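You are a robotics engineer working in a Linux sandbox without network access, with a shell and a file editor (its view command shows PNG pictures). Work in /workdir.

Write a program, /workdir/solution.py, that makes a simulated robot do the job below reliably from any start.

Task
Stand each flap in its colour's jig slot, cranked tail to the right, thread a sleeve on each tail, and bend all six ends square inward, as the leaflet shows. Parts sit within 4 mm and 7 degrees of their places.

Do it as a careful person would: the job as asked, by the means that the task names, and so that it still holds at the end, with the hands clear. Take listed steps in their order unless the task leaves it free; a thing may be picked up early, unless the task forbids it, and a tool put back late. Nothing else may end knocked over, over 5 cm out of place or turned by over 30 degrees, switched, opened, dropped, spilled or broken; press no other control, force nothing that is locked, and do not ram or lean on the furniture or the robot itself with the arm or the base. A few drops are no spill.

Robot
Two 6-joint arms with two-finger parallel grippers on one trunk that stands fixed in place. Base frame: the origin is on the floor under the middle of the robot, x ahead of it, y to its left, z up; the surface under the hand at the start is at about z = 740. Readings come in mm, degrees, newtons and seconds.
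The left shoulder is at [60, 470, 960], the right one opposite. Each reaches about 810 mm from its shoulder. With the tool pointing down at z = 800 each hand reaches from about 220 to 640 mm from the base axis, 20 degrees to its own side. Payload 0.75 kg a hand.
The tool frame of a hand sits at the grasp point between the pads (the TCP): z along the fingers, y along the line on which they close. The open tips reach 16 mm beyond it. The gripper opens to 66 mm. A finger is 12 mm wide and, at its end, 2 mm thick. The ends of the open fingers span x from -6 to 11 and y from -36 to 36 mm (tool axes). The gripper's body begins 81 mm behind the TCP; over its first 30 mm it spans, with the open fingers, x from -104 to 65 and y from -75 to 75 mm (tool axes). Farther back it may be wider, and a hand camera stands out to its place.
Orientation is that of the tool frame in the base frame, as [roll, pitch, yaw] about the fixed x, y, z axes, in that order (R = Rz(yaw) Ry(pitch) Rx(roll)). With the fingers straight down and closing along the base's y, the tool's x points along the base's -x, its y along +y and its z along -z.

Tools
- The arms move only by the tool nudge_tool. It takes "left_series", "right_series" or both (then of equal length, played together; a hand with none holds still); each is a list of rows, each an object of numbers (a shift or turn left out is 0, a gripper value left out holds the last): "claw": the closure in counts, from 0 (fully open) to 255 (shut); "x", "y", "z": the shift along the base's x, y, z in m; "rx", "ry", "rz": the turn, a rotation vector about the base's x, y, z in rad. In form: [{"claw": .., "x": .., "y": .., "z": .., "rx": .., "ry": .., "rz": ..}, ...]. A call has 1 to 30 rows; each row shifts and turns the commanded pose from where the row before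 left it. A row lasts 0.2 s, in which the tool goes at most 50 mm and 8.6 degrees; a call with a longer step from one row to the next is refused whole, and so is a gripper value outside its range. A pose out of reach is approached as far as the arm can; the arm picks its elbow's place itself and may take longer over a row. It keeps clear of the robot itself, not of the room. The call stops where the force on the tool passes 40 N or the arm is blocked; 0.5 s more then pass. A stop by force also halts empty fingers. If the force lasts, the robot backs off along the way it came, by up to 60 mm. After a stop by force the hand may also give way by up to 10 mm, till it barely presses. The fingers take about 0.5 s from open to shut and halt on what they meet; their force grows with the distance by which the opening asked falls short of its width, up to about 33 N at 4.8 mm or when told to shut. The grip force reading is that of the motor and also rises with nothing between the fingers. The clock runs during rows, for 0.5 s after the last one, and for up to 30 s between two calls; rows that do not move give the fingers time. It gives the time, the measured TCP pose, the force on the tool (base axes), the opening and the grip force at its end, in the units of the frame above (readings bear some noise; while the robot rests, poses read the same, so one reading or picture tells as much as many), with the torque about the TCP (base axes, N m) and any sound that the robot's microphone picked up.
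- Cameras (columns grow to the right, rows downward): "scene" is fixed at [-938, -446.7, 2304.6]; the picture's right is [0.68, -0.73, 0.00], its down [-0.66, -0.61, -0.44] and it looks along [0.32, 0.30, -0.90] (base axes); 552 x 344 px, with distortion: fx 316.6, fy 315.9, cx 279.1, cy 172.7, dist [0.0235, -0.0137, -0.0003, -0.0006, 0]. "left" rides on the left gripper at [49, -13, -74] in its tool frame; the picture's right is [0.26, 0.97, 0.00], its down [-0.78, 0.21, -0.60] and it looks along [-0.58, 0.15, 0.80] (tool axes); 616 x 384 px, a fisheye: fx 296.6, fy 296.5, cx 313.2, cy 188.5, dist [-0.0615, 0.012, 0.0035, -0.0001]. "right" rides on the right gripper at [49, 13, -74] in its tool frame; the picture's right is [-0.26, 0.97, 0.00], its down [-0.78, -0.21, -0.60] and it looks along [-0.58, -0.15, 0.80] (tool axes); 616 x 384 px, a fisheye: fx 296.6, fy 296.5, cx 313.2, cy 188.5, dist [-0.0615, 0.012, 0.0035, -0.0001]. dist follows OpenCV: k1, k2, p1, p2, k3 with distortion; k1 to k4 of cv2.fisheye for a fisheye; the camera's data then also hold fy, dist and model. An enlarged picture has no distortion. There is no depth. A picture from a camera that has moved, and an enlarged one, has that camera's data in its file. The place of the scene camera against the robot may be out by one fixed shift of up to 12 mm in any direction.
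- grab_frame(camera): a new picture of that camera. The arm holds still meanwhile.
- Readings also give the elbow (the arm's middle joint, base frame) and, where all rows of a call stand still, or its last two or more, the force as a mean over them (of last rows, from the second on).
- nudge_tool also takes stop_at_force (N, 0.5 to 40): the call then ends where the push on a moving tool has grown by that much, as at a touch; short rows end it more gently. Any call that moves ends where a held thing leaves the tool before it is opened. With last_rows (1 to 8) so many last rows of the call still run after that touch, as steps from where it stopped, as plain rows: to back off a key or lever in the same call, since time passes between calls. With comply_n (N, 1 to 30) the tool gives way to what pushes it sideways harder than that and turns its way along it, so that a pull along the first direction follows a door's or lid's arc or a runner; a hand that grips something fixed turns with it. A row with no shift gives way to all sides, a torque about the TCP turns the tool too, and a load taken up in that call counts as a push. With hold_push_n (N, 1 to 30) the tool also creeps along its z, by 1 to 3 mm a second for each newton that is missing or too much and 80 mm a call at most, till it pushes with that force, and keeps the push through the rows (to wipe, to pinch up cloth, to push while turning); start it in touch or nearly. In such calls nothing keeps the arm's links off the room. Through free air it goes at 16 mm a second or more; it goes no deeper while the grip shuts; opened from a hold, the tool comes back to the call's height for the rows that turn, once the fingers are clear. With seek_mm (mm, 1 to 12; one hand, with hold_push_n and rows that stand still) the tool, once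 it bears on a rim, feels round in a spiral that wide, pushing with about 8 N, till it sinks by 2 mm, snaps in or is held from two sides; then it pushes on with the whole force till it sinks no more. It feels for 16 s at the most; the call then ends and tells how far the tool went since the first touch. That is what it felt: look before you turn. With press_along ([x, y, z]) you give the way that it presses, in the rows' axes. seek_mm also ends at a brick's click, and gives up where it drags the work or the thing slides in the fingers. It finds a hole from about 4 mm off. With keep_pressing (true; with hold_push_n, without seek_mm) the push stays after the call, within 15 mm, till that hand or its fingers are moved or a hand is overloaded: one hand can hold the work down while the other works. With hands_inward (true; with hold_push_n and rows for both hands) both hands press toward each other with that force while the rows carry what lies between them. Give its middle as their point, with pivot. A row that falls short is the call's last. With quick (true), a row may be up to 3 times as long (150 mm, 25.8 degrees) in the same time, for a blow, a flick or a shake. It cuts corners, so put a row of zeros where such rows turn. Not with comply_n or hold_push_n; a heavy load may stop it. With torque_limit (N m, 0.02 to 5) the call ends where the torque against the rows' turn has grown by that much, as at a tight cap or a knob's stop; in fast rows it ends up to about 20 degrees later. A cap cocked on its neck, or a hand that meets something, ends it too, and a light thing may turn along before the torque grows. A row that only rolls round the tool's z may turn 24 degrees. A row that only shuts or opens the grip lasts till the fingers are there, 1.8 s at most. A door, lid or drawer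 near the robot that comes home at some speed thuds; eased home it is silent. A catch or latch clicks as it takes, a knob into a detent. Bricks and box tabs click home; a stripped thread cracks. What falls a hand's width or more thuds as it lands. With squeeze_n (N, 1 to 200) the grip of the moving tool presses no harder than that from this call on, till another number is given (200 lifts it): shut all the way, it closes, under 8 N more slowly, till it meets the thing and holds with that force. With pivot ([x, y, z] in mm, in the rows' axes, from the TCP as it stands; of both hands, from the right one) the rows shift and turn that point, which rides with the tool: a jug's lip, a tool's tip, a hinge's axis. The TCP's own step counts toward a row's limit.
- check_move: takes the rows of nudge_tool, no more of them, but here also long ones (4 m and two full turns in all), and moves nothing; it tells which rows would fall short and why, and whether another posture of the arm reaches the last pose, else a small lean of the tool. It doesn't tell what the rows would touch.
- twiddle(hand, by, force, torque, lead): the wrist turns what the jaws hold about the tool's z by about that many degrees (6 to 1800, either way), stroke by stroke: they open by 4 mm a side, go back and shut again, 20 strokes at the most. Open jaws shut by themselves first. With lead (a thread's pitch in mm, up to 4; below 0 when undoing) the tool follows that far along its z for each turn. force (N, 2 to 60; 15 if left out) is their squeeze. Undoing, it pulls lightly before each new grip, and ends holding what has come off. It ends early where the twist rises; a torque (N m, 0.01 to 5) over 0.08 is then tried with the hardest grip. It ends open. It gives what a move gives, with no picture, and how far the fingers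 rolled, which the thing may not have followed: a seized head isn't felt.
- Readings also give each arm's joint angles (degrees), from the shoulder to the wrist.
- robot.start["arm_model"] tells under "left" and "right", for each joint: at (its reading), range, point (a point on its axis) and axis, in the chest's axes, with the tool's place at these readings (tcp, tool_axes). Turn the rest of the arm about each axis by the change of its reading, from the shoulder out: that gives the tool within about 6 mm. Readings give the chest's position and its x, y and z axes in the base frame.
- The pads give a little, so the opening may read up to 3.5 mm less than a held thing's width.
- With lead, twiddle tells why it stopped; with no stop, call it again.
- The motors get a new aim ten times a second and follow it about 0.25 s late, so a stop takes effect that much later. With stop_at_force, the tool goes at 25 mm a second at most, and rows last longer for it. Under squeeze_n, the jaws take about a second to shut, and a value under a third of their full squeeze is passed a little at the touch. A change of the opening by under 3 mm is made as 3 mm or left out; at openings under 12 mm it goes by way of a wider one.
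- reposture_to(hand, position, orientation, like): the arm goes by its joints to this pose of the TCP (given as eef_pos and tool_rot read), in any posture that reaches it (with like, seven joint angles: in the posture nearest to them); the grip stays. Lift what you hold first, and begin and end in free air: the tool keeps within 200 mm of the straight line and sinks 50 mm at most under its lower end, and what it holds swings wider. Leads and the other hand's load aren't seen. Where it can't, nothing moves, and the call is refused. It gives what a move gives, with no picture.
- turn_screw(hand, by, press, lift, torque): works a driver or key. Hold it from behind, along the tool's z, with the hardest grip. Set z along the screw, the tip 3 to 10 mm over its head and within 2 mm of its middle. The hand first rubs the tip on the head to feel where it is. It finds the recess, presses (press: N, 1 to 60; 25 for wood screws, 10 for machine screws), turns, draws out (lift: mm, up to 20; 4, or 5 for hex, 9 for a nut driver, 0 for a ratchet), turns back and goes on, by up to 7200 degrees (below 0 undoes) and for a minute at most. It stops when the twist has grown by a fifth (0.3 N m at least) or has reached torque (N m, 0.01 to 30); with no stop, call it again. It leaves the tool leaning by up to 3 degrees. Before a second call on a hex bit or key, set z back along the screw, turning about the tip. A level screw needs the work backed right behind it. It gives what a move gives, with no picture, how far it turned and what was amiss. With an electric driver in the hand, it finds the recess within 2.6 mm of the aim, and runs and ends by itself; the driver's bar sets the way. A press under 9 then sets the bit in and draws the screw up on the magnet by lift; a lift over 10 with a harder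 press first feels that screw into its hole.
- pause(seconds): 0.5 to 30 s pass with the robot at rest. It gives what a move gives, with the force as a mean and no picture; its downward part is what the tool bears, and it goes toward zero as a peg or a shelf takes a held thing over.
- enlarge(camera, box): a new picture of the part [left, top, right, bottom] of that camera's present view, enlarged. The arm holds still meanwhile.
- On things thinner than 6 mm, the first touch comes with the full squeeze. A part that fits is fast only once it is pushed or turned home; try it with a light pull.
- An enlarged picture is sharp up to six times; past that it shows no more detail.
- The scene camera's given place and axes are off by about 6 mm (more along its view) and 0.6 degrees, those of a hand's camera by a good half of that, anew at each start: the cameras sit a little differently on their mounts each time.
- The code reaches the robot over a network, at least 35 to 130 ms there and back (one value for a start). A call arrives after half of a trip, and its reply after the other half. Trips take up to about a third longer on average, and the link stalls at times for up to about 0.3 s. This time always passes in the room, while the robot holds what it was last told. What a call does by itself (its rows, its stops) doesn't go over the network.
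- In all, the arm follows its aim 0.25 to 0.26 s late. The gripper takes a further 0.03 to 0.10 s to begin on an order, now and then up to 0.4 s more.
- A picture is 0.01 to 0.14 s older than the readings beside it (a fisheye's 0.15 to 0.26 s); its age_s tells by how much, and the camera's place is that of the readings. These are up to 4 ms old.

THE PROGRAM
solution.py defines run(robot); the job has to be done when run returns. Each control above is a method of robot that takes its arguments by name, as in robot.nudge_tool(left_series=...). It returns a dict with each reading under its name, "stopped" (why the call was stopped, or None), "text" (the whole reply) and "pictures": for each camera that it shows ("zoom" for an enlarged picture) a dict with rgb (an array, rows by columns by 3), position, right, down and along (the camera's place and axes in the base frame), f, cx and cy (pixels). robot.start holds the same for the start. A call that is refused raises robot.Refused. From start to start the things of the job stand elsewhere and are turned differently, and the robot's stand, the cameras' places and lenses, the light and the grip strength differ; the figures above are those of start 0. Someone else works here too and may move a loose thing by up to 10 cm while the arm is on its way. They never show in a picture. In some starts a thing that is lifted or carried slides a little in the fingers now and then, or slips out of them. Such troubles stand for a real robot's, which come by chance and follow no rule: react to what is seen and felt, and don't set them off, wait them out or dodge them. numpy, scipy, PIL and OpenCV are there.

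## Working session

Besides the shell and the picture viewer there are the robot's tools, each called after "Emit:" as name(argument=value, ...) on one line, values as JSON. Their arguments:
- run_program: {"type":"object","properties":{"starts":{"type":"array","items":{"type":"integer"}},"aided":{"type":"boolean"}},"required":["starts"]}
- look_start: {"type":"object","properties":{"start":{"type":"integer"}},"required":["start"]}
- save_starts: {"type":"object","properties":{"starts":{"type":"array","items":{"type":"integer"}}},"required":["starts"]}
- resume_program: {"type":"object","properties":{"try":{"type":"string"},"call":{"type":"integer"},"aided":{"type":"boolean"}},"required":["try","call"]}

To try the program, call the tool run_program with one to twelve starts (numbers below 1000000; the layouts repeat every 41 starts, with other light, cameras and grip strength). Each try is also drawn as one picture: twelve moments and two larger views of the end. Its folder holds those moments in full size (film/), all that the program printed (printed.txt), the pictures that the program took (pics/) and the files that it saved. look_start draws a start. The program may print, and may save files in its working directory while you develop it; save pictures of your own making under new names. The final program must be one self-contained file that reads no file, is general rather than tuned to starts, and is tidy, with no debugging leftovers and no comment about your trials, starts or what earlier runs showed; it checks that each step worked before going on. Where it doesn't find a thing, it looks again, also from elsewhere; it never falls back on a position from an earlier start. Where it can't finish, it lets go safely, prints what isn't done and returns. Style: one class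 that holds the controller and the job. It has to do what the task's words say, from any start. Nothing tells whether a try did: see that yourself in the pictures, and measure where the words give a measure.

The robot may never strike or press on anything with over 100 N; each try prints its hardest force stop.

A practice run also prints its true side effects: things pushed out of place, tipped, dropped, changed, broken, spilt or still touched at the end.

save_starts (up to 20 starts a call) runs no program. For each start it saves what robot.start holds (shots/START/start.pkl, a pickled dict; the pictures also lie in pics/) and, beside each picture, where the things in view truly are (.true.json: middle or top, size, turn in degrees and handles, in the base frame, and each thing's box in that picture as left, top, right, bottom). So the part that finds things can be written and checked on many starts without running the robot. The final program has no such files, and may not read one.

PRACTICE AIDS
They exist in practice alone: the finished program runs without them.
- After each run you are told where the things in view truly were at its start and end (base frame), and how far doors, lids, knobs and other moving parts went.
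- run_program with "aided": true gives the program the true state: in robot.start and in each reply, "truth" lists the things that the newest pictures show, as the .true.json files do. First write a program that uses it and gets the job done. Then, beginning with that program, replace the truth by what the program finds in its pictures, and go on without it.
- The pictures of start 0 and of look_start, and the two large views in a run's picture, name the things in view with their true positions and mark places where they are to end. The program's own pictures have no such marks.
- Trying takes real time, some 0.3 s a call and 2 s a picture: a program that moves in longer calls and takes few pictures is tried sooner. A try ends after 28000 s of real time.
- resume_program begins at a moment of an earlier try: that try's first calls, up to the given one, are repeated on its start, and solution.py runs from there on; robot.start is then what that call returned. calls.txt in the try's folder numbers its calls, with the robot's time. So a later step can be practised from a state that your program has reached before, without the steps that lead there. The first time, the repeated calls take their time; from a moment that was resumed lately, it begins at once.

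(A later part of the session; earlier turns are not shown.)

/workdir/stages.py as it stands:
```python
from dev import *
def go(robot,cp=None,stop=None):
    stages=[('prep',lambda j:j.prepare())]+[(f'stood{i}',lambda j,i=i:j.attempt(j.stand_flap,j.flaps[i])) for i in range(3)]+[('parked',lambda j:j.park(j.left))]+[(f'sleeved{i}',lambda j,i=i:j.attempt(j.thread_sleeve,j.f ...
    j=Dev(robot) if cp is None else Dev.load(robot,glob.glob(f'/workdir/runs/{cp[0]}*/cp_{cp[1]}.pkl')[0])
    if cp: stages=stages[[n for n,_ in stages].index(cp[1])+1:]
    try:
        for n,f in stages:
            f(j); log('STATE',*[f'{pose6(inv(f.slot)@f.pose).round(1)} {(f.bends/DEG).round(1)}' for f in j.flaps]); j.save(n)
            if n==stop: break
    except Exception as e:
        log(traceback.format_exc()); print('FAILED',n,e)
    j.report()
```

```bash
cd /workdir && ls && wc -l job.py dev.py stages.py && sed -n 1,330p job.py
```

```text
__pycache__
base.py
dev.py
fake.py
fing.py
fing2.py
fit4.py
fitlib.py
geo.py
job.py
kin.py
mont.py
mv.py
off.py
old
ov.py
pics
poses.pkl
poses2.pkl
runs
sheet.py
sheetg.py
shots
solution.py
st.py
stages.py
start0
t1.py
t2.py
t3.py
t4.py
t5.py
v.png
v2.png
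 1131 job.py
   76 dev.py
   12 stages.py
 1219 total
"""Stand three flaps in their jig, thread a sleeve on each tail and bend the six ends inward.

Lengths are in mm. The work frame has its origin in the middle of the jig plate's top, x away
from the robot and z up. A hand's frame has the tool's axes and its origin between the fingertips.
A flap's frame has its origin in the middle of its foot, x toward the tail and z up.
"""
from types import SimpleNamespace

import cv2
import numpy as np
from numpy.linalg import inv, norm
from scipy.linalg import block_diag
from scipy.optimize import linear_sum_assignment
from scipy.spatial.transform import Rotation

DEG = np.pi / 180


# ---------------------------------------------------------------- poses

def frame(p=(0, 0, 0), R=np.eye(3)):
    T = np.eye(4)
    T[:3, :3], T[:3, 3] = R, p
    return T


def shift(x=0, y=0, z=0):
    return frame((x, y, z))


def turn(axes, degrees):
    return frame(R=Rotation.from_euler(axes, degrees, degrees=True).as_matrix())


def screw(x):
    """The pose for a shift x[:3] and a rotation vector x[3:6]."""
    return frame(x[:3], cv2.Rodrigues(np.array(x[3:6], float))[0])


def unscrew(T):
    return np.r_[T[:3, 3], Rotation.from_matrix(T[:3, :3]).as_rotvec()]


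def carry(T, P):
    return np.asarray(P, float) @ T[:3, :3].T + T[:3, 3]


def unit(v):
    return v / np.maximum(norm(v, axis=-1, keepdims=True), 1e-9)


def pointing(place, heading, tilt):
    """A hand at a place that points along a heading, tilted up from straight down, camera below."""
    return frame(place) @ turn('z', heading) @ turn('y', 180 - tilt)


def spread(*sigmas):
    return np.diag(np.hstack(sigmas) ** 2)


def about(point, cov):
    """The covariance of a pose whose turns in cov are about a point other than its origin."""
    jacobian = np.eye(len(cov))
    jacobian[:3, 3:6] = np.cross(np.eye(3), point)
    return jacobian @ cov @ jacobian.T


def slopes(function, x, steps):
    """The Jacobian of a function by finite steps, one column for each row of steps."""
    base = function(x)
    return np.array([(function(x + 1e-3 * step) - base) * 1e3 for step in steps]).T


# ---------------------------------------------------------------- outlines
# An outline has a row for each sample of an edge or a wire: place (0:3), direction (3:6), the
# normals of the faces that meet there (6:12; zero if it shows all round) and the wire's radius (12).

def line(a, b, faces=((0, 0, 0), (0, 0, 0)), radius=0.0, step=3.0):
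    a, b = np.array(a, float), np.array(b, float)
    n = max(1, round(norm(b - a) / step))
    rest = np.r_[unit(b - a), faces[0], faces[1], radius]
    return np.c_[a + np.outer((np.arange(n) + 0.5) / n, b - a), np.tile(rest, (n, 1))]


def box(low, high, step=3.0):
    """The outline of a box that stands on something, or of a label if it is flat."""
    (x0, y0, z0), (x1, y1, z1) = low, high
    corners = [(x0, y0), (x1, y0), (x1, y1), (x0, y1)]
    sides = [(0, -1, 0), (1, 0, 0), (0, 1, 0), (-1, 0, 0)]
    rows = []
    for i, side in enumerate(sides):
        a, b = corners[i], corners[(i + 1) % 4]
        rows.append(line((*a, z1), (*b, z1), ((0, 0, 1), side), step=step))
        if z1 > z0:
            rows.append(line((*a, z0), (*b, z0), (side, side), step=step))
            rows.append(line((*a, z0), (*a, z1), (side, sides[i - 1]), step=step))
    return np.vstack(rows)


def wire(points, radius, step=2.0):
    """A wire through points (x, z) of a flap's plane."""
    return np.vstack([line((a[0], 0, a[1]), (b[0], 0, b[1]), radius=radius, step=step)
                      for a, b in zip(points, points[1:])])


def ring(radius, height, faces, sides=12, per_side=3):
    """A regular polygon round the z axis; each face's normal is given by its outward and upward parts."""
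    x, y = radius * np.cos(np.pi / sides), radius * np.sin(np.pi / sides)
    side = line((x, -y, height), (x, y, height), [(out, 0, up) for out, up in faces], step=2 * y / per_side)
    return np.vstack([placed(turn('z', 360 * k / sides), side) for k in range(sides)])


def placed(T, outline):
    turned = outline[:, 3:12].reshape(-1, 3) @ T[:3, :3].T
    return np.c_[carry(T, outline[:, :3]), turned.reshape(-1, 9), outline[:, 12]]


def in_sight(eye, outline, solids):
    """Which samples face the eye and lie behind none of the solids, each a pose and a box in it."""
    to_eye = unit(eye - outline[:, :3])
    facing = np.maximum((to_eye * outline[:, 6:9]).sum(1), (to_eye * outline[:, 9:12]).sum(1))
    seen = (facing > 0.08) | ~outline[:, 6:12].any(1)
    for pose, low, high in solids:
        origin = carry(inv(pose), eye)
        ray = carry(inv(pose), outline[:, :3]) - origin + 1e-9
        a, b = (np.add(low, 0.4) - origin) / ray, (np.subtract(high, 0.4) - origin) / ray
        near, far = np.minimum(a, b).max(1), np.maximum(a, b).min(1)
        seen &= (near > far) | (near > 1) | (far < 0)
    return seen


def finger_corners(width, side, back):
    """A finger's cross-section at some way back from its tip: inner and outer far, inner and outer near."""
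    inner, outer = width / 2 - 0.2 + 0.099 * back, width / 2 + 1.52 + 0.459 * back
    return np.array([(x, side * y, -back) for x in (-4.92 - 0.358 * back, 4.92 + 0.189 * back) for y in (inner, outer)])


def finger_outline(width):
    rows = []
    for side in (1, -1):
        tip, root = finger_corners(width, side, 0), finger_corners(width, side, 36)
        rows += [line(tip[0], root[0], step=1.5), line(tip[3], root[3], step=1.5),
                 line(tip[0], tip[2], step=0.7), line(tip[2], tip[3], step=0.8)]
    return np.vstack(rows)


# ---------------------------------------------------------------- fitting outlines to enlarged pictures

def pixels(pic, P):
    """Where points, given in the camera's axes, lie in the picture."""
    return P[..., :2] / np.maximum(P[..., 2:3], 1.0) * pic.f + pic.centre


def drawn(pic, outline):
    """Pixels, normals and half widths of an outline given in the camera's axes."""
    uv = pixels(pic, outline[:, :3])
    normal = unit(pixels(pic, outline[:, :3] + 0.1 * outline[:, 3:6]) - uv)[:, ::-1] * (1, -1)
    across = unit(np.cross(outline[:, :3], outline[:, 3:6])) * outline[:, 12:]
    return uv, normal, np.abs(((pixels(pic, outline[:, :3] + across) - uv) * normal).sum(1))


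def sample(image, uv, border=cv2.BORDER_REPLICATE):
    grid = np.asarray(uv, np.float32).reshape(len(uv), -1, 2)
    out = cv2.remap(image, grid[..., 0], grid[..., 1], cv2.INTER_LINEAR, borderMode=border)
    return out.reshape(uv.shape[:-1] + image.shape[2:])


def unmasked(pic, uv):
    return sample(pic.free, uv, cv2.BORDER_CONSTANT) > 0.5


def tones(rgb):
    """Log brightness and two colour contrasts, so that light and shade matter little."""
    r, g, b = cv2.split(np.log(cv2.GaussianBlur(rgb.astype(np.float32), (0, 0), 0.8) + 25))
    return np.dstack([(r + g + b) / 3, 1.2 * (r - b), 2 * g - r - b])


def responses(pic, uv, normal, half, offsets):
    """How much the picture looks like each sample's edge or wire at each offset along its normal."""
    along = normal[:, ::-1] * (1, -1)

    def contrast(at):
        middle = uv[:, None] + at[..., None] * normal[:, None]
        change = sum(side * sample(pic.tones, middle + (k * along + side * normal)[:, None])
                     for k in (-2, 0, 2) for side in (1, -1))
        return norm(change, axis=-1) / 3

    half = np.where(half > 0, np.maximum(half, 1.2), 0)[:, None]
    first = contrast(offsets - half)
    return np.sqrt(first * contrast(offsets + half)) if half.any() else first


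def match(pic, outline, reach):
    """The nearest good match across each sample: its pixel, the normal and a weight."""
    uv, normal, half = drawn(pic, outline)
    step = max(0.5, reach / 16)
    offsets = np.arange(-16, 17) * step
    r = responses(pic, uv, normal, half, offsets)
    peak = np.pad((r[:, 1:-1] >= r[:, :-2]) & (r[:, 1:-1] > r[:, 2:]), ((0, 0), (1, 1)))
    merit = peak * r / (r + 0.25) * np.exp(-0.5 * (offsets / (0.6 * reach)) ** 2)
    i, k = np.arange(len(uv)), np.clip(merit.argmax(1), 1, len(offsets) - 2)
    a, b, c = r[i, k - 1], r[i, k], r[i, k + 1]
    found = uv + (offsets[k] + step * np.clip(0.5 * (a - c) / np.minimum(a - 2 * b + c, -1e-6), -0.5, 0.5))[:, None] * normal
    return found, normal, (merit[i, k] > 0) * unmasked(pic, uv) * unmasked(pic, found) * b ** 2 / (b ** 2 + 0.08 ** 2)


def peaks(score, count, size):
    """The indices of the highest local maxima of a 2-D array."""
    tops = np.argwhere(score >= cv2.dilate(score, np.ones((size, size))))
    return tops[np.argsort(-score[tuple(tops.T)])[:count]]


def best_shifts(pic, outline, reach, count):
    """The shifts of a whole outline in the picture that lay it best on edges."""
    uv, normal, half = drawn(pic, outline[::max(1, len(outline) // 300)])
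    offsets = np.arange(-int(1.5 * reach), int(1.5 * reach) + 1.0)
    r = responses(pic, uv, normal, half, offsets)
    r = cv2.GaussianBlur(r / (r + 0.15), (0, 0), sigmaX=2.0, sigmaY=0.01)
    grid = np.stack(np.meshgrid(*[np.arange(-reach, reach + 1, 2.0)] * 2), -1)
    index = np.clip(np.rint(grid @ normal.T - offsets[0]).astype(int), 0, len(offsets) - 1)
    score = r[np.arange(len(uv)), index].mean(-1) * (1 - 0.15 * (norm(grid, axis=-1) / reach) ** 2)
    return [grid[i, j] for i, j in peaks(score, count, 5)]


def fit(pic, model, cov, tries=3):
    """Fit an outline, given in the camera's axes by model(x), to a picture; x is 0 within cov beforehand.

    The result has x, its covariance, the share of the unmasked samples that lie on edges and their count.
    """
    root, zero = np.linalg.cholesky(cov), np.zeros(len(cov))
    eye = np.eye(len(cov))
    first = model(zero)
    best = SimpleNamespace(x=zero, cov=cov, share=0.0, count=0, merit=-np.inf, outline=first)
    keep = (first[:, 2] > 15) & (np.abs(pixels(pic, first[:, :3]) / len(pic.rgb) - 0.5).max(1) < 0.65)
    shown = unmasked(pic, pixels(pic, first[:, :3]))[keep]
    if shown.sum() < 8:
        return best

    def spots(y):
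        return pixels(pic, model(root @ y)[keep, :3])

    def step(y, found, normal, weight, reach):
        def misses(y):
            return ((spots(y) - found) * normal).sum(1)
        miss, jacobian, change = misses(y), slopes(misses, y, eye), zero
        for part in (2, 3, 4, 5):
            w = weight / (1 + ((miss + jacobian @ change) / max(reach / part, 0.6)) ** 2) ** 2 / max(reach / 3, 1.5) ** 2
            information = jacobian.T @ (jacobian * w[:, None]) + eye
            change = -np.linalg.solve(information, jacobian.T @ (w * miss) + y)
        return y + change, information, np.abs(miss + jacobian @ change)

    motion = slopes(lambda y: spots(y)[shown].ravel(), zero, eye)
    doubt = 3 * np.sqrt(2 * np.mean((motion ** 2).sum(1)))
    reaches = [r for r in (20, 14, 10) if r < doubt / 2] + [7, 5, 3, 3]
    for offset in [np.zeros(2)] + best_shifts(pic, first[keep][shown], np.clip(doubt, 6, 110), tries):
        y = np.linalg.solve(motion.T @ motion + eye * shown.sum(), motion.T @ np.tile(offset, shown.sum()))
        for reach in reaches:
            found, normal, weight = match(pic, model(root @ y)[keep], reach)
            y, information, miss = step(y, found, normal, weight, reach)
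        count = unmasked(pic, spots(y)).sum()
        share = (weight * (miss < 1.5)).sum() / max(count, 0.7 * shown.sum())
        merit = share - 0.003 * y @ y
        if merit > best.merit:
            best = SimpleNamespace(x=root @ y, cov=root @ inv(information) @ root.T, share=share, count=count,
                                   merit=merit, outline=model(root @ y)[keep])
    return best


def likely_poses(pic, camera, outline, poses, xs, ys, slack, count):
    """The poses, shifted over a grid, at which an outline lies best on a picture's edges, give or take slack pixels."""
    dx, dy = (cv2.Sobel(pic.tones, cv2.CV_32F, *order) / 4 for order in ((1, 0), (0, 1)))
    across = np.array([norm(np.cos(a) * dx + np.sin(a) * dy, axis=-1) for a in np.arange(12) * np.pi / 12], np.float32)
    edges = np.maximum(across - 1.5 * np.roll(across, 6, 0), 0)
    edges = [cv2.GaussianBlur(cv2.dilate(e / (e + 0.2), np.ones((2 * slack + 1,) * 2)), (0, 0), slack) for e in edges]
    edges = np.array([e - cv2.GaussianBlur(e, (0, 0), 12) for e in edges]) * pic.free
    score = np.zeros((len(poses), len(xs), len(ys)), np.float32)
    for k, pose in enumerate(poses):
        seen = placed(inv(camera) @ pose, outline(pose))
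        for i, x in enumerate(xs):
            P = seen[:, :3] + x * camera[0, :3] + ys[:, None, None] * camera[1, :3]
            uv = pixels(pic, P)
            along = pixels(pic, P + 0.1 * seen[:, 3:6]) - uv
            way = np.rint(np.arctan2(along[..., 1], along[..., 0]) * 12 / np.pi + 6).astype(int) % 12
            u, v = np.clip(np.rint(uv), 0, len(pic.rgb) - 1).astype(int).transpose(2, 0, 1)
            score[k, i] = edges[way, v, u].mean(1)
    return [shift(xs[i], ys[j]) @ poses[score[:, i, j].argmax()] for i, j in peaks(score.max(0), count, 7)]


# ---------------------------------------------------------------- the things of the job

SLOTS = [shift(0, y, 4) @ turn('z', -90) for y in (130, 0, -130)]
RACKS = [shift(-30, y, -12) for y in (260, 325, 390)]
SLOT_DEPTH = 30
SOLIDS = ([(shift(), (-44.7, -194.6, -12), (44.7, 194.6, 0)), (shift(-30, -330), (-17.7, -90, -12), (17.7, 90, -2))]
          + [(slot, (-52, -12, -4), (52, 12, SLOT_DEPTH)) for slot in SLOTS]
          + [(rack, (-50, -8.8, 0), (50, 8.8, 22)) for rack in RACKS])
LABEL = (-30, -38, -4), (30, -17, -4)
FURNITURE = np.vstack([placed(pose, box(low, high)) for pose, low, high in SOLIDS]
                      + [placed(slot, box(*LABEL)) for slot in SLOTS]
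                      + [box((-190, -440, -12), (130, 440, -12), step=12)])

WIRE = 0.95
MESH = (-42, -2, 0), (42, 2, 78)
FRAME = np.vstack([wire([(-40, 106), (-40, 16), (-15, 1), (20, 1), (40, 12), (40, 75.7), (34.7, 83.5), (50, 92.5), (50, 124)], WIRE),
                   wire([(-38, 76.5), (38, 76.5)], 0.6, step=3.175)])
END_LENGTH = 32.4
END = np.vstack([wire([(0, 0), (0, END_LENGTH - 1)], WIRE), ring(WIRE, END_LENGTH, ((0, 1), (1, 0)), 10, 1)])
TAIL, LEG = 0, 1
PIVOTS = [shift(50, 0, 124), shift(-40, 0, 106)]
INWARD = [-1, 1]
SLEEVE_SEAT = shift(50, 0, 99.3) @ turn('y', 8)

STRIP = np.array([-30, -330, -2])
SLEEVE_HALF, SLEEVE_RADIUS, CHAMFER = 7.58, 4.75, 0.77
SLEEVE_END = np.vstack([ring(SLEEVE_RADIUS, SLEEVE_HALF - CHAMFER, ((1, 0), (0.7, 0.7))),
                        ring(4.07, SLEEVE_HALF, ((0, 1), (0, 1))),
                        ring(2.52, SLEEVE_HALF, ((0, 1), (0, 1)), per_side=2),
                        ring(2.15, SLEEVE_HALF - 0.39, ((-0.5, 0.85), (-0.5, 0.85)), per_side=2)])
SLEEVE = np.vstack([SLEEVE_END, placed(turn('x', 180), SLEEVE_END)])


def end_pose(end, bend):
    """The frame of a flap's end, bent inward by an angle in radians."""
    return PIVOTS[end] @ screw((0, 0, 0, 0, INWARD[end] * bend, 0))


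def flap_outline(bends):
    return np.vstack([FRAME] + [placed(end_pose(end, bends[end]), END) for end in (TAIL, LEG)])
```

```bash
cd /workdir && sed -n 330,720p job.py
```

```text
def upright(pose):
    """A standing flap's pose without its sideways lean."""
    return pose @ shift(z=10) @ screw((0, 0, 0, -np.arcsin(pose[2, 1]), 0, 0)) @ shift(z=-10)


def pinched(held):
    """A flap's pose in a hand once the fingers have pulled its plane into their own."""
    held = screw(np.r_[0, 0, 0, np.cross(held[:3, 1], (0, np.sign(held[1, 1]), 0))]) @ held
    return shift(y=-held[1, 3]) @ held


def swung(point, step, most):
    """Turns of a flap in its own plane about a point, the smaller ones first."""
    angles = sorted(np.arange(-most, most + 1, step), key=abs)[1:]
    return [frame(point) @ turn('y', angle) @ inv(frame(point)) for angle in angles]


def sleeve_outline(eye):
    """A sleeve's outline as seen from an eye in its own frame, which has its origin in its middle."""
    angles = (np.arange(12) + 0.5) * np.pi / 6
    corners = SLEEVE_RADIUS * np.c_[np.cos(angles), np.sin(angles), 0 * angles]
    bearing = np.cross(corners, eye)[:, 2] / ((eye - corners)[:, :2] @ eye[:2] + 1e-6)
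    length = np.array([0, 0, SLEEVE_HALF - CHAMFER])
    sides = [line(corners[k] - length, corners[k] + length, step=1) for k in (bearing.argmin(), bearing.argmax())]
    return np.vstack(sides + [SLEEVE[in_sight(eye, SLEEVE, ())]])


# ---------------------------------------------------------------- the robot

JOINTS = [0, 1, 3, 4, 5, 6]
TIP = shift(4, 0, 15.7)
MASSES = np.array([0, 0.8, 0.35, 0.35, 0.1, 0.75])
SAG = np.array([0, 0.165, 0.17, 0.45, 0.25, 0]) * DEG
FRICTION = np.array([0.27, 0.12, 0.24, 0.18, 0.17, 0.28]) * DEG
LOAD_FRICTION = np.array([0, 0.095, 0.07, 0, 0, 0]) * DEG
LOCAL_ERROR = spread([0.7] * 3, [0.25 * DEG] * 3)
ARM_ERROR = spread([1 * DEG] * 3, [2.2 * DEG] * 3, [0.3 * DEG] * 3, [1 * DEG] * 3, [1] * 3, [0.35 * DEG] * 3, np.diag(LOCAL_ERROR) ** 0.5)

LEFT_GRIP, RIGHT_GRIP = pointing((-8, 0, 58), 0, 48), pointing((25, 0, 48), 180, 47)
PLIERS = [turn('z', yaw) @ pointing((0, 7, 20), 90, 90 - tilt) for tilt in (0, 12) for yaw in (0, -7, 7, -14, 14)]
STAND_OFF = shift(z=-55)
OVERBEND = [5 * DEG, 4 * DEG]
OVERHEAD = 205
PARKED = {'left': pointing((330, 330, 1050), 0, 10), 'right': pointing((330, -330, 1050), 0, 10)}
WRIST_DOWN, WRIST_UP = np.radians([30, 10, 100, 0, 70, 0]), np.radians([30, 0, 120, 0, -60, 0])
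HANDOVER = shift(400, 0, 950) @ turn('z', -90)

IN_RACK = spread(2, 1, 0.5, 2 * DEG, 1 * DEG, 1 * DEG)
IN_SLOT = spread(2, 1, 2, 2 * DEG, 1.5 * DEG, 1 * DEG)
LEANING = about((0, 0, 10), spread(1, 0.5, 0.3, 2 * DEG, 0.3 * DEG, 0.5 * DEG))
DRIFT = spread([0.5] * 3, [0.3 * DEG] * 3)


class Trouble(Exception):
    """A step did not work."""


def need(condition, trouble):
    if not condition:
        raise Trouble(trouble)


class FlapJob:
    """Drives the two arms by what their cameras see.

    The readings miss the true hands by degrees, so a Kalman filter keeps the work frame's pose and, for
    each arm, joint offsets, give under gravity, a fixed error of the hand and an error that holds only
    near the present posture. Every picture of the jig, racks or strip corrects it.
    """

    def __init__(self, robot):
        self.robot, self.reading = robot, robot.start
        self.left, self.right = self.new_arm('left', 6), self.new_arm('right', 30)
        self.work, self.state, self.cov = shift(), np.zeros(54), np.zeros((54, 54))
        self.flaps = [SimpleNamespace(pose=rack @ turn('x', -3), bends=np.zeros(2), slot=None) for rack in RACKS]

    # ------------------------------------------------------------ kinematics

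    def new_arm(self, name, first):
        start, model = self.robot.start, self.robot.start['arm_model'][name]
        chest, lens = np.array(start['chest position']), start['pictures'][name]
        axes = Rotation.from_matrix(np.c_[lens['right'], lens['down'], lens['along']]).as_matrix()
        limits = np.radians(model['range'])[JOINTS]
        limits[2, 0] = 28 * DEG
        return SimpleNamespace(
            name=name, errors=slice(first, first + 24), local=slice(first + 18, first + 24), lens=lens,
            at=np.radians(model['at'])[JOINTS], limits=limits,
            points=np.array(model['point'])[JOINTS] + chest, axes=unit(np.array(model['axis'])[JOINTS]),
            home=frame(model['tcp'] + chest, Rotation.from_matrix(np.transpose(model['tool_axes'])).as_matrix()),
            mount=inv(self.read_pose(name) @ TIP) @ frame(lens['position'], axes),
            command=None, held=None, looked=np.zeros(6), bias=np.zeros((2, 6)))

    def read_pose(self, name):
        return frame(self.reading[name + '_eef_pos']) @ turn('xyz', self.reading[name + '_tool_rot'])

    def width(self, arm):
        return self.reading[arm.name + '_gripper_width']

    @staticmethod
    def chain(arm, q):
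        """The TCP's pose and the joints' axes and points by the maker's model, in the base frame."""
        T, axes, points = np.eye(4), np.empty((6, 3)), np.empty((6, 3))
        for i, (axis, point) in enumerate(zip(arm.axes, arm.points)):
            axes[i], points[i] = T[:3, :3] @ axis, carry(T, point)
            R = cv2.Rodrigues(axis * (q[i] - arm.at[i]))[0]
            T = T @ frame(point - R @ point, R)
        return T @ arm.home, axes, points

    def loads(self, arm, q):
        """The torques of the arm's own weight on its joints, in N m."""
        tcp, axes, points = self.chain(arm, q)
        centres = np.vstack([(points[:5] + points[1:]) / 2, points[5] + tcp[:3, :3] @ (-10, 0, -10)])
        weights = np.triu(np.tile(MASSES * 9.81e-3, (6, 1)))
        moments = weights @ centres - weights.sum(1)[:, None] * points
        return axes[:, 1] * moments[:, 0] - axes[:, 0] * moments[:, 1]

    def solve(self, arm, forward, goal, q):
        """The joint angles near q at which forward(q) is the goal in the base frame, or None."""
        for _ in range(60):
            now, (_, axes, points) = forward(q), self.chain(arm, q)
            error = np.r_[goal[:3, 3] - now[:3, 3], 200 * unscrew(goal @ inv(now))[3:]]
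            if norm(error) < 0.01:
                return q
            jacobian = np.vstack([np.cross(axes, now[:3, 3] - points).T, 200 * axes.T])
            change = np.linalg.solve(jacobian.T @ jacobian + np.eye(6), jacobian.T @ error)
            q = q + change * min(1, 0.3 / np.abs(change).max())
        return None

    def joints(self, arm):
        """The joint angles as read, refined by the finer reading of the pose."""
        q = np.radians(self.reading[arm.name + '_joint angles'])[JOINTS]
        tcp, axes, points = self.chain(arm, q)
        read = self.read_pose(arm.name)
        jacobian = np.vstack([np.cross(axes, tcp[:3, 3] - points).T, 100 * axes.T])
        error = np.r_[read[:3, 3] - tcp[:3, 3], 100 * unscrew(read @ inv(tcp))[3:]]
        return q + np.linalg.solve(jacobian.T @ jacobian + 50 ** 2 * np.eye(6), jacobian.T @ error)

    def work_frame(self, state=None):
        return self.work @ screw((self.state if state is None else state)[:6])

    def hand(self, arm, q=None, state=None):
        """Where the hand truly is in the work frame."""
        q, state = self.joints(arm) if q is None else q, self.state if state is None else state
        offset, give, fixed, local = state[arm.errors].reshape(4, 6)
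        tcp = self.chain(arm, q + offset + give * self.loads(arm, q))[0]
        return inv(self.work_frame(state)) @ tcp @ TIP @ screw(fixed + local)

    def joints_for(self, arm, goal, q=None):
        """The readings at which the hand is at a goal in the work frame, or None if it is out of reach."""
        work = self.work_frame()
        q = self.solve(arm, lambda q: work @ self.hand(arm, q), work @ goal, self.joints(arm) if q is None else q)
        return q if q is not None and self.slack(arm, q) > 1.5 * DEG else None

    @staticmethod
    def slack(arm, q):
        """How far a posture is from the nearest joint limit and from a stretched wrist."""
        return min((q - arm.limits[:, 0]).min(), (arm.limits[:, 1] - q).min(), abs(q[4]) - 8 * DEG)

    # ------------------------------------------------------------ moving

    def call(self, tool, **arguments):
        try:
            reply = getattr(self.robot, tool)(**arguments)
        except self.robot.Refused as refusal:
            raise Trouble(f'the robot refused a move: {refusal}')
        if 't' in reply:
            self.reading = reply
        return reply

    def reposture(self, arm, q):
        """Go by the joints to a posture in free air; this also makes the commanded pose known."""
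        aim = q - SAG * self.loads(arm, q)
        tcp = self.chain(arm, aim)[0]
        angles = Rotation.from_matrix(tcp[:3, :3]).as_euler('xyz', degrees=True)
        arm.command = None
        reply = self.call('reposture_to', hand=arm.name, position=tcp[:3, 3].tolist(), orientation=angles.tolist(),
                          like=np.insert(aim / DEG, 2, 0).tolist())
        if reply['stopped']:
            raise Trouble(f'the {arm.name} arm was stopped: {reply["stopped"]}')
        arm.command = aim

    def play(self, arm, aims):
        """Send the motors through a list of aims, a row for each."""
        rows, last = [], self.chain(arm, arm.command)[0]
        for aim in aims:
            tcp = self.chain(arm, aim)[0]
            step, rotation = tcp[:3, 3] - last[:3, 3], unscrew(tcp @ inv(last))[3:]
            parts = int(max(norm(step) / 48, norm(rotation) / (8.4 * DEG))) + 1
            rows += [dict(zip(('x', 'y', 'z', 'rx', 'ry', 'rz'), (np.r_[step / 1000, rotation] / parts).tolist()))] * parts
            last = tcp
        arm.command = None
        for i in range(0, len(rows), 30):
            reply = self.call('nudge_tool', **{arm.name + '_series': rows[i:i + 30]})
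            if reply['stopped']:
                raise Trouble(f'the {arm.name} arm was stopped: {reply["stopped"]}')
        arm.command = aims[-1]

    def follow(self, arm, path):
        """Move through joint readings, leading each joint by its sag and friction, and rest unstrained."""
        if arm.command is None:
            self.reposture(arm, self.joints(arm))
        aims, last, way = [], self.joints(arm), np.zeros(6)
        for q in path:
            moves = np.abs(q - last) > 0.1 * DEG
            way, last = np.where(moves, np.sign(q - last), way), np.where(moves, q, last)
            loads = self.loads(arm, q)
            rest = q - SAG * loads - arm.bias.mean(0)
            aims.append(rest + way * (FRICTION + LOAD_FRICTION * np.abs(loads) + (arm.bias[0] - arm.bias[1]) / 2))
        self.play(arm, aims + [aims[-1], aims[-1], rest])
        self.landed(arm, path[-1], way)

    def landed(self, arm, q, way):
        """Check where a move has ended, and learn from its miss."""
        miss = self.joints(arm) - q
        if np.abs(miss).max() > 4 * DEG:
            arm.command = None
            raise Trouble(f'the {arm.name} arm did not get where it was sent')
        arm.bias += 0.25 * np.clip(miss, -0.4 * DEG, 0.4 * DEG) * np.array([way < 0, way > 0])

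    def plan(self, arm, goals, pace, q):
        """The readings along straight lines from q through goals, at most pace mm apart; None if out of reach."""
        path, now = [], self.hand(arm, q)
        for goal in goals:
            step, rotation = goal[:3, 3] - now[:3, 3], unscrew(goal @ inv(now))[3:]
            count = int(max(norm(step), 270 * norm(rotation)) * 1.3 / pace) + 1
            for t in np.arange(1, count + 1) / count:
                t -= 0.3 * np.sin(2 * np.pi * t) / (2 * np.pi)
                q = self.joints_for(arm, frame(now[:3, 3] + t * step, cv2.Rodrigues(t * rotation)[0] @ now[:3, :3]), q)
                if q is None:
                    return None
                path.append(q)
            now = goal
        return path

    def move(self, arm, *goals, pace=30):
        """Move the hand in straight lines through goals in the work frame."""
        path = self.plan(arm, goals, pace, self.joints(arm))
        need(path, f'a place is out of reach of the {arm.name} arm')
        self.follow(arm, path)

    def settle(self, arm, goal, pace):
        """Move to a goal, and once more if friction has held the hand back."""
        self.move(arm, goal, pace=pace)
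        if norm(self.hand(arm)[:3, 3] - goal[:3, 3]) > 2.5:
            self.move(arm, goal, pace=pace)

    def travel(self, arm, *choices):
        """Go to the first of some poses that is well in reach, by way of a height at which the hand clears the flaps."""
        for margin in (8 * DEG, 0):
            for goal in choices:
                ways = [shift(z=OVERHEAD - pose[2, 3]) @ pose for pose in (self.hand(arm), goal) if pose[2, 3] < OVERHEAD - 5]
                path = self.plan(arm, ways + [goal], 42, self.joints(arm))
                if path and self.slack(arm, path[-1]) > margin:
                    return self.follow(arm, path)
        raise Trouble(f'a place is out of reach of the {arm.name} arm')

    def flip_wrist(self, arm, goal, posture):
        """Rise, and go to a goal with the wrist bent the other way."""
        hand = self.hand(arm)
        if hand[2, 3] < 265:
            self.move(arm, shift(z=270 - hand[2, 3]) @ hand)
        q = self.joints_for(arm, goal, posture)
        need(q is not None, f'a place is out of reach of the {arm.name} arm')
        self.reposture(arm, q)

    def park(self, arm):
        if self.joints(arm)[4] < 0:
            self.flip_wrist(arm, self.from_base(PARKED[arm.name]), WRIST_DOWN)
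        else:
            self.travel(arm, self.from_base(PARKED[arm.name]))

    def swing(self, arm, point, target):
        """The readings at which a point of the hand is on a target if only the shoulder and the wrist move."""
        def spot(q):
            return carry(self.hand(arm, q), point)
        q, steps = self.joints(arm), np.eye(6)[[1, 3, 4]]
        for _ in range(3):
            q = q + np.linalg.solve(slopes(spot, q, steps), target - spot(q)) @ steps
        return q

    def take_aim(self, arm, point, target, within):
        """Set the wrist so that the shoulder alone will swing a point of the hand down onto a target."""
        for _ in range(10):
            now, q = self.joints(arm), self.swing(arm, point, target)
            now[1], q[1] = q[1], now[1]
            if norm((carry(self.hand(arm, now), point) - target)[:2]) < within:
                return
            self.follow(arm, [q])

    def dip(self, arm, point, height):
        """Lower a point of the hand to a height by the shoulder alone, so that the other joints keep their aim."""
        def level(q):
            return carry(self.hand(arm, q), point)[2:]
        q, step = self.joints(arm), np.eye(6)[1]
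        change = (height - level(q)[0]) / slopes(level, q, [step])[0, 0] * step
        self.follow(arm, [q + part * change for part in (0.35, 0.7, 1)])

    def grip(self, arm, width):
        self.call('nudge_tool', **{arm.name + '_series': [{'claw': int(round(255 * (1 - width / 66)))}] * 3})
        if width > 0:
            arm.held = None
        return self.width(arm)

    def holds(self, arm):
        return arm.held is not None and self.width(arm) > 0.25

    # ------------------------------------------------------------ seeing

    def camera(self, arm):
        return self.hand(arm) @ arm.mount

    def picture(self, arm, ray, half):
        """An enlarged square picture round a ray in the camera's axes, with the fingers masked."""
        lens, angle = arm.lens, np.arctan2(norm(ray[:2]), ray[2])
        bent = angle * np.polyval([*lens['dist'][::-1], 1], angle ** 2) * unit(ray[:2])
        middle = np.array([lens['cx'], lens['cy']]) + lens['f'] * bent
        u, v = np.clip(np.rint(middle), half, np.array(lens['rgb'].shape[1::-1]) - half).astype(int).tolist()
        zoom = self.call('enlarge', camera=arm.name, box=[u - half, v - half, u + half, v + half])['pictures']['zoom']
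        pic = SimpleNamespace(rgb=zoom['rgb'], tones=tones(zoom['rgb']), f=zoom['f'], centre=np.array([zoom['cx'], zoom['cy']]))
        free = np.pad(np.ones(np.subtract(pic.rgb.shape[:2], 8), np.float32), 4)
        for side in (1, -1):
            corners = np.vstack([finger_corners(self.width(arm), side, back) for back in (0, 72)])
            hull = cv2.convexHull(np.rint(pixels(pic, carry(inv(arm.mount), corners))).astype(np.int32))
            cv2.fillConvexPoly(free, hull, 0)
            cv2.polylines(free, [hull], True, 0, 8)
        pic.free = free
        return pic

    def picture_of(self, arm, point, half):
        return self.picture(arm, carry(inv(self.camera(arm)), point), half)

    def span(self, arm, point, radius):
        """Half the size in pixels of a picture that shows everything within a radius of a point."""
        return int(np.clip(arm.lens['f'] * radius / norm(self.camera(arm)[:3, 3] - point), 45, 190))

    def calibrate_mount(self, arm):
        """Find the camera's place on the hand from the outline of the fingers."""
        cov = spread([3] * 3, [0.3 * DEG] * 3)
        for width, half in ((66, 170), (30, 100)):
            self.grip(arm, width)
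            pic = self.picture(arm, carry(inv(arm.mount), (-3, 0, -5)), half)
            pic.free[4:-4, 4:-4] = 1
            outline = finger_outline(self.width(arm))
            found = fit(pic, lambda x: placed(inv(arm.mount @ screw(x)), outline), cov)
            if found.share < 0.45:
                raise Trouble(f'the {arm.name} fingers cannot be made out')
            arm.mount, cov = arm.mount @ screw(found.x), found.cov + spread([0.2] * 3, [0.02 * DEG] * 3)
        self.grip(arm, 66)

    def solids(self, but=None):
        return SOLIDS + [(flap.pose, *MESH) for flap in self.flaps if flap is not but]

    def fit_furniture(self, arm, pic):
        """Fit the fixed things to a picture; the result has the filter's state as it would be after that."""
        q, state, cov = self.joints(arm), self.state.copy(), self.cov.copy()
        memory = 0.95 * np.exp(-norm(q - arm.looked) / (25 * DEG))
        state[arm.local] *= memory
        cov[arm.local] *= memory
        cov[:, arm.local] *= memory
        cov[arm.local, arm.local] += (1 - memory ** 2) * LOCAL_ERROR
        camera = self.hand(arm, q, state) @ arm.mount
        jacobian = slopes(lambda s: unscrew(inv(camera) @ self.hand(arm, q, s) @ arm.mount), state, np.eye(len(state)))
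        expected = jacobian @ cov @ jacobian.T
        outline = FURNITURE[in_sight(camera[:3, 3], FURNITURE, self.solids())]
        found = fit(pic, lambda x: placed(inv(camera @ screw(x)), outline), expected)
        gain = cov @ jacobian.T @ inv(expected)
        state += gain @ found.x
        for _ in range(2):
            state += gain @ unscrew(inv(self.hand(arm, q, state) @ arm.mount) @ camera @ screw(found.x))
        found.state, found.state_cov = state, cov - gain @ (expected - found.cov) @ gain.T
        return found

    def orient(self, arm, point, half=120):
        """Look toward a point and correct the filter by the fixed things in view; tell if they were seen."""
        found = self.fit_furniture(arm, self.picture_of(arm, point, half))
        if found.share < 0.4 or found.count < 60:
            return False
        self.state, self.cov, arm.looked = found.state, found.state_cov, self.joints(arm)
        return True

    def see_flap(self, arm, flap, point, half, cov, bend=0.5, guesses=()):
        """Look round a point of a flap and correct its pose and bends; give the fit, or None if it isn't seen.

        Where the flap is not plainly near its last pose, the guesses for how it has moved are tried too.
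        """
        pic, camera, fits = self.picture_of(arm, carry(flap.pose, point), half), self.camera(arm), []
        for guess in (shift(), *guesses):
            pose = flap.pose @ guess
            shown = in_sight(camera[:3, 3], placed(pose, flap_outline(flap.bends)), self.solids(but=flap))
            found = fit(pic, lambda x: placed(inv(camera) @ pose @ screw(x), flap_outline(flap.bends + x[6:])[shown]),
```

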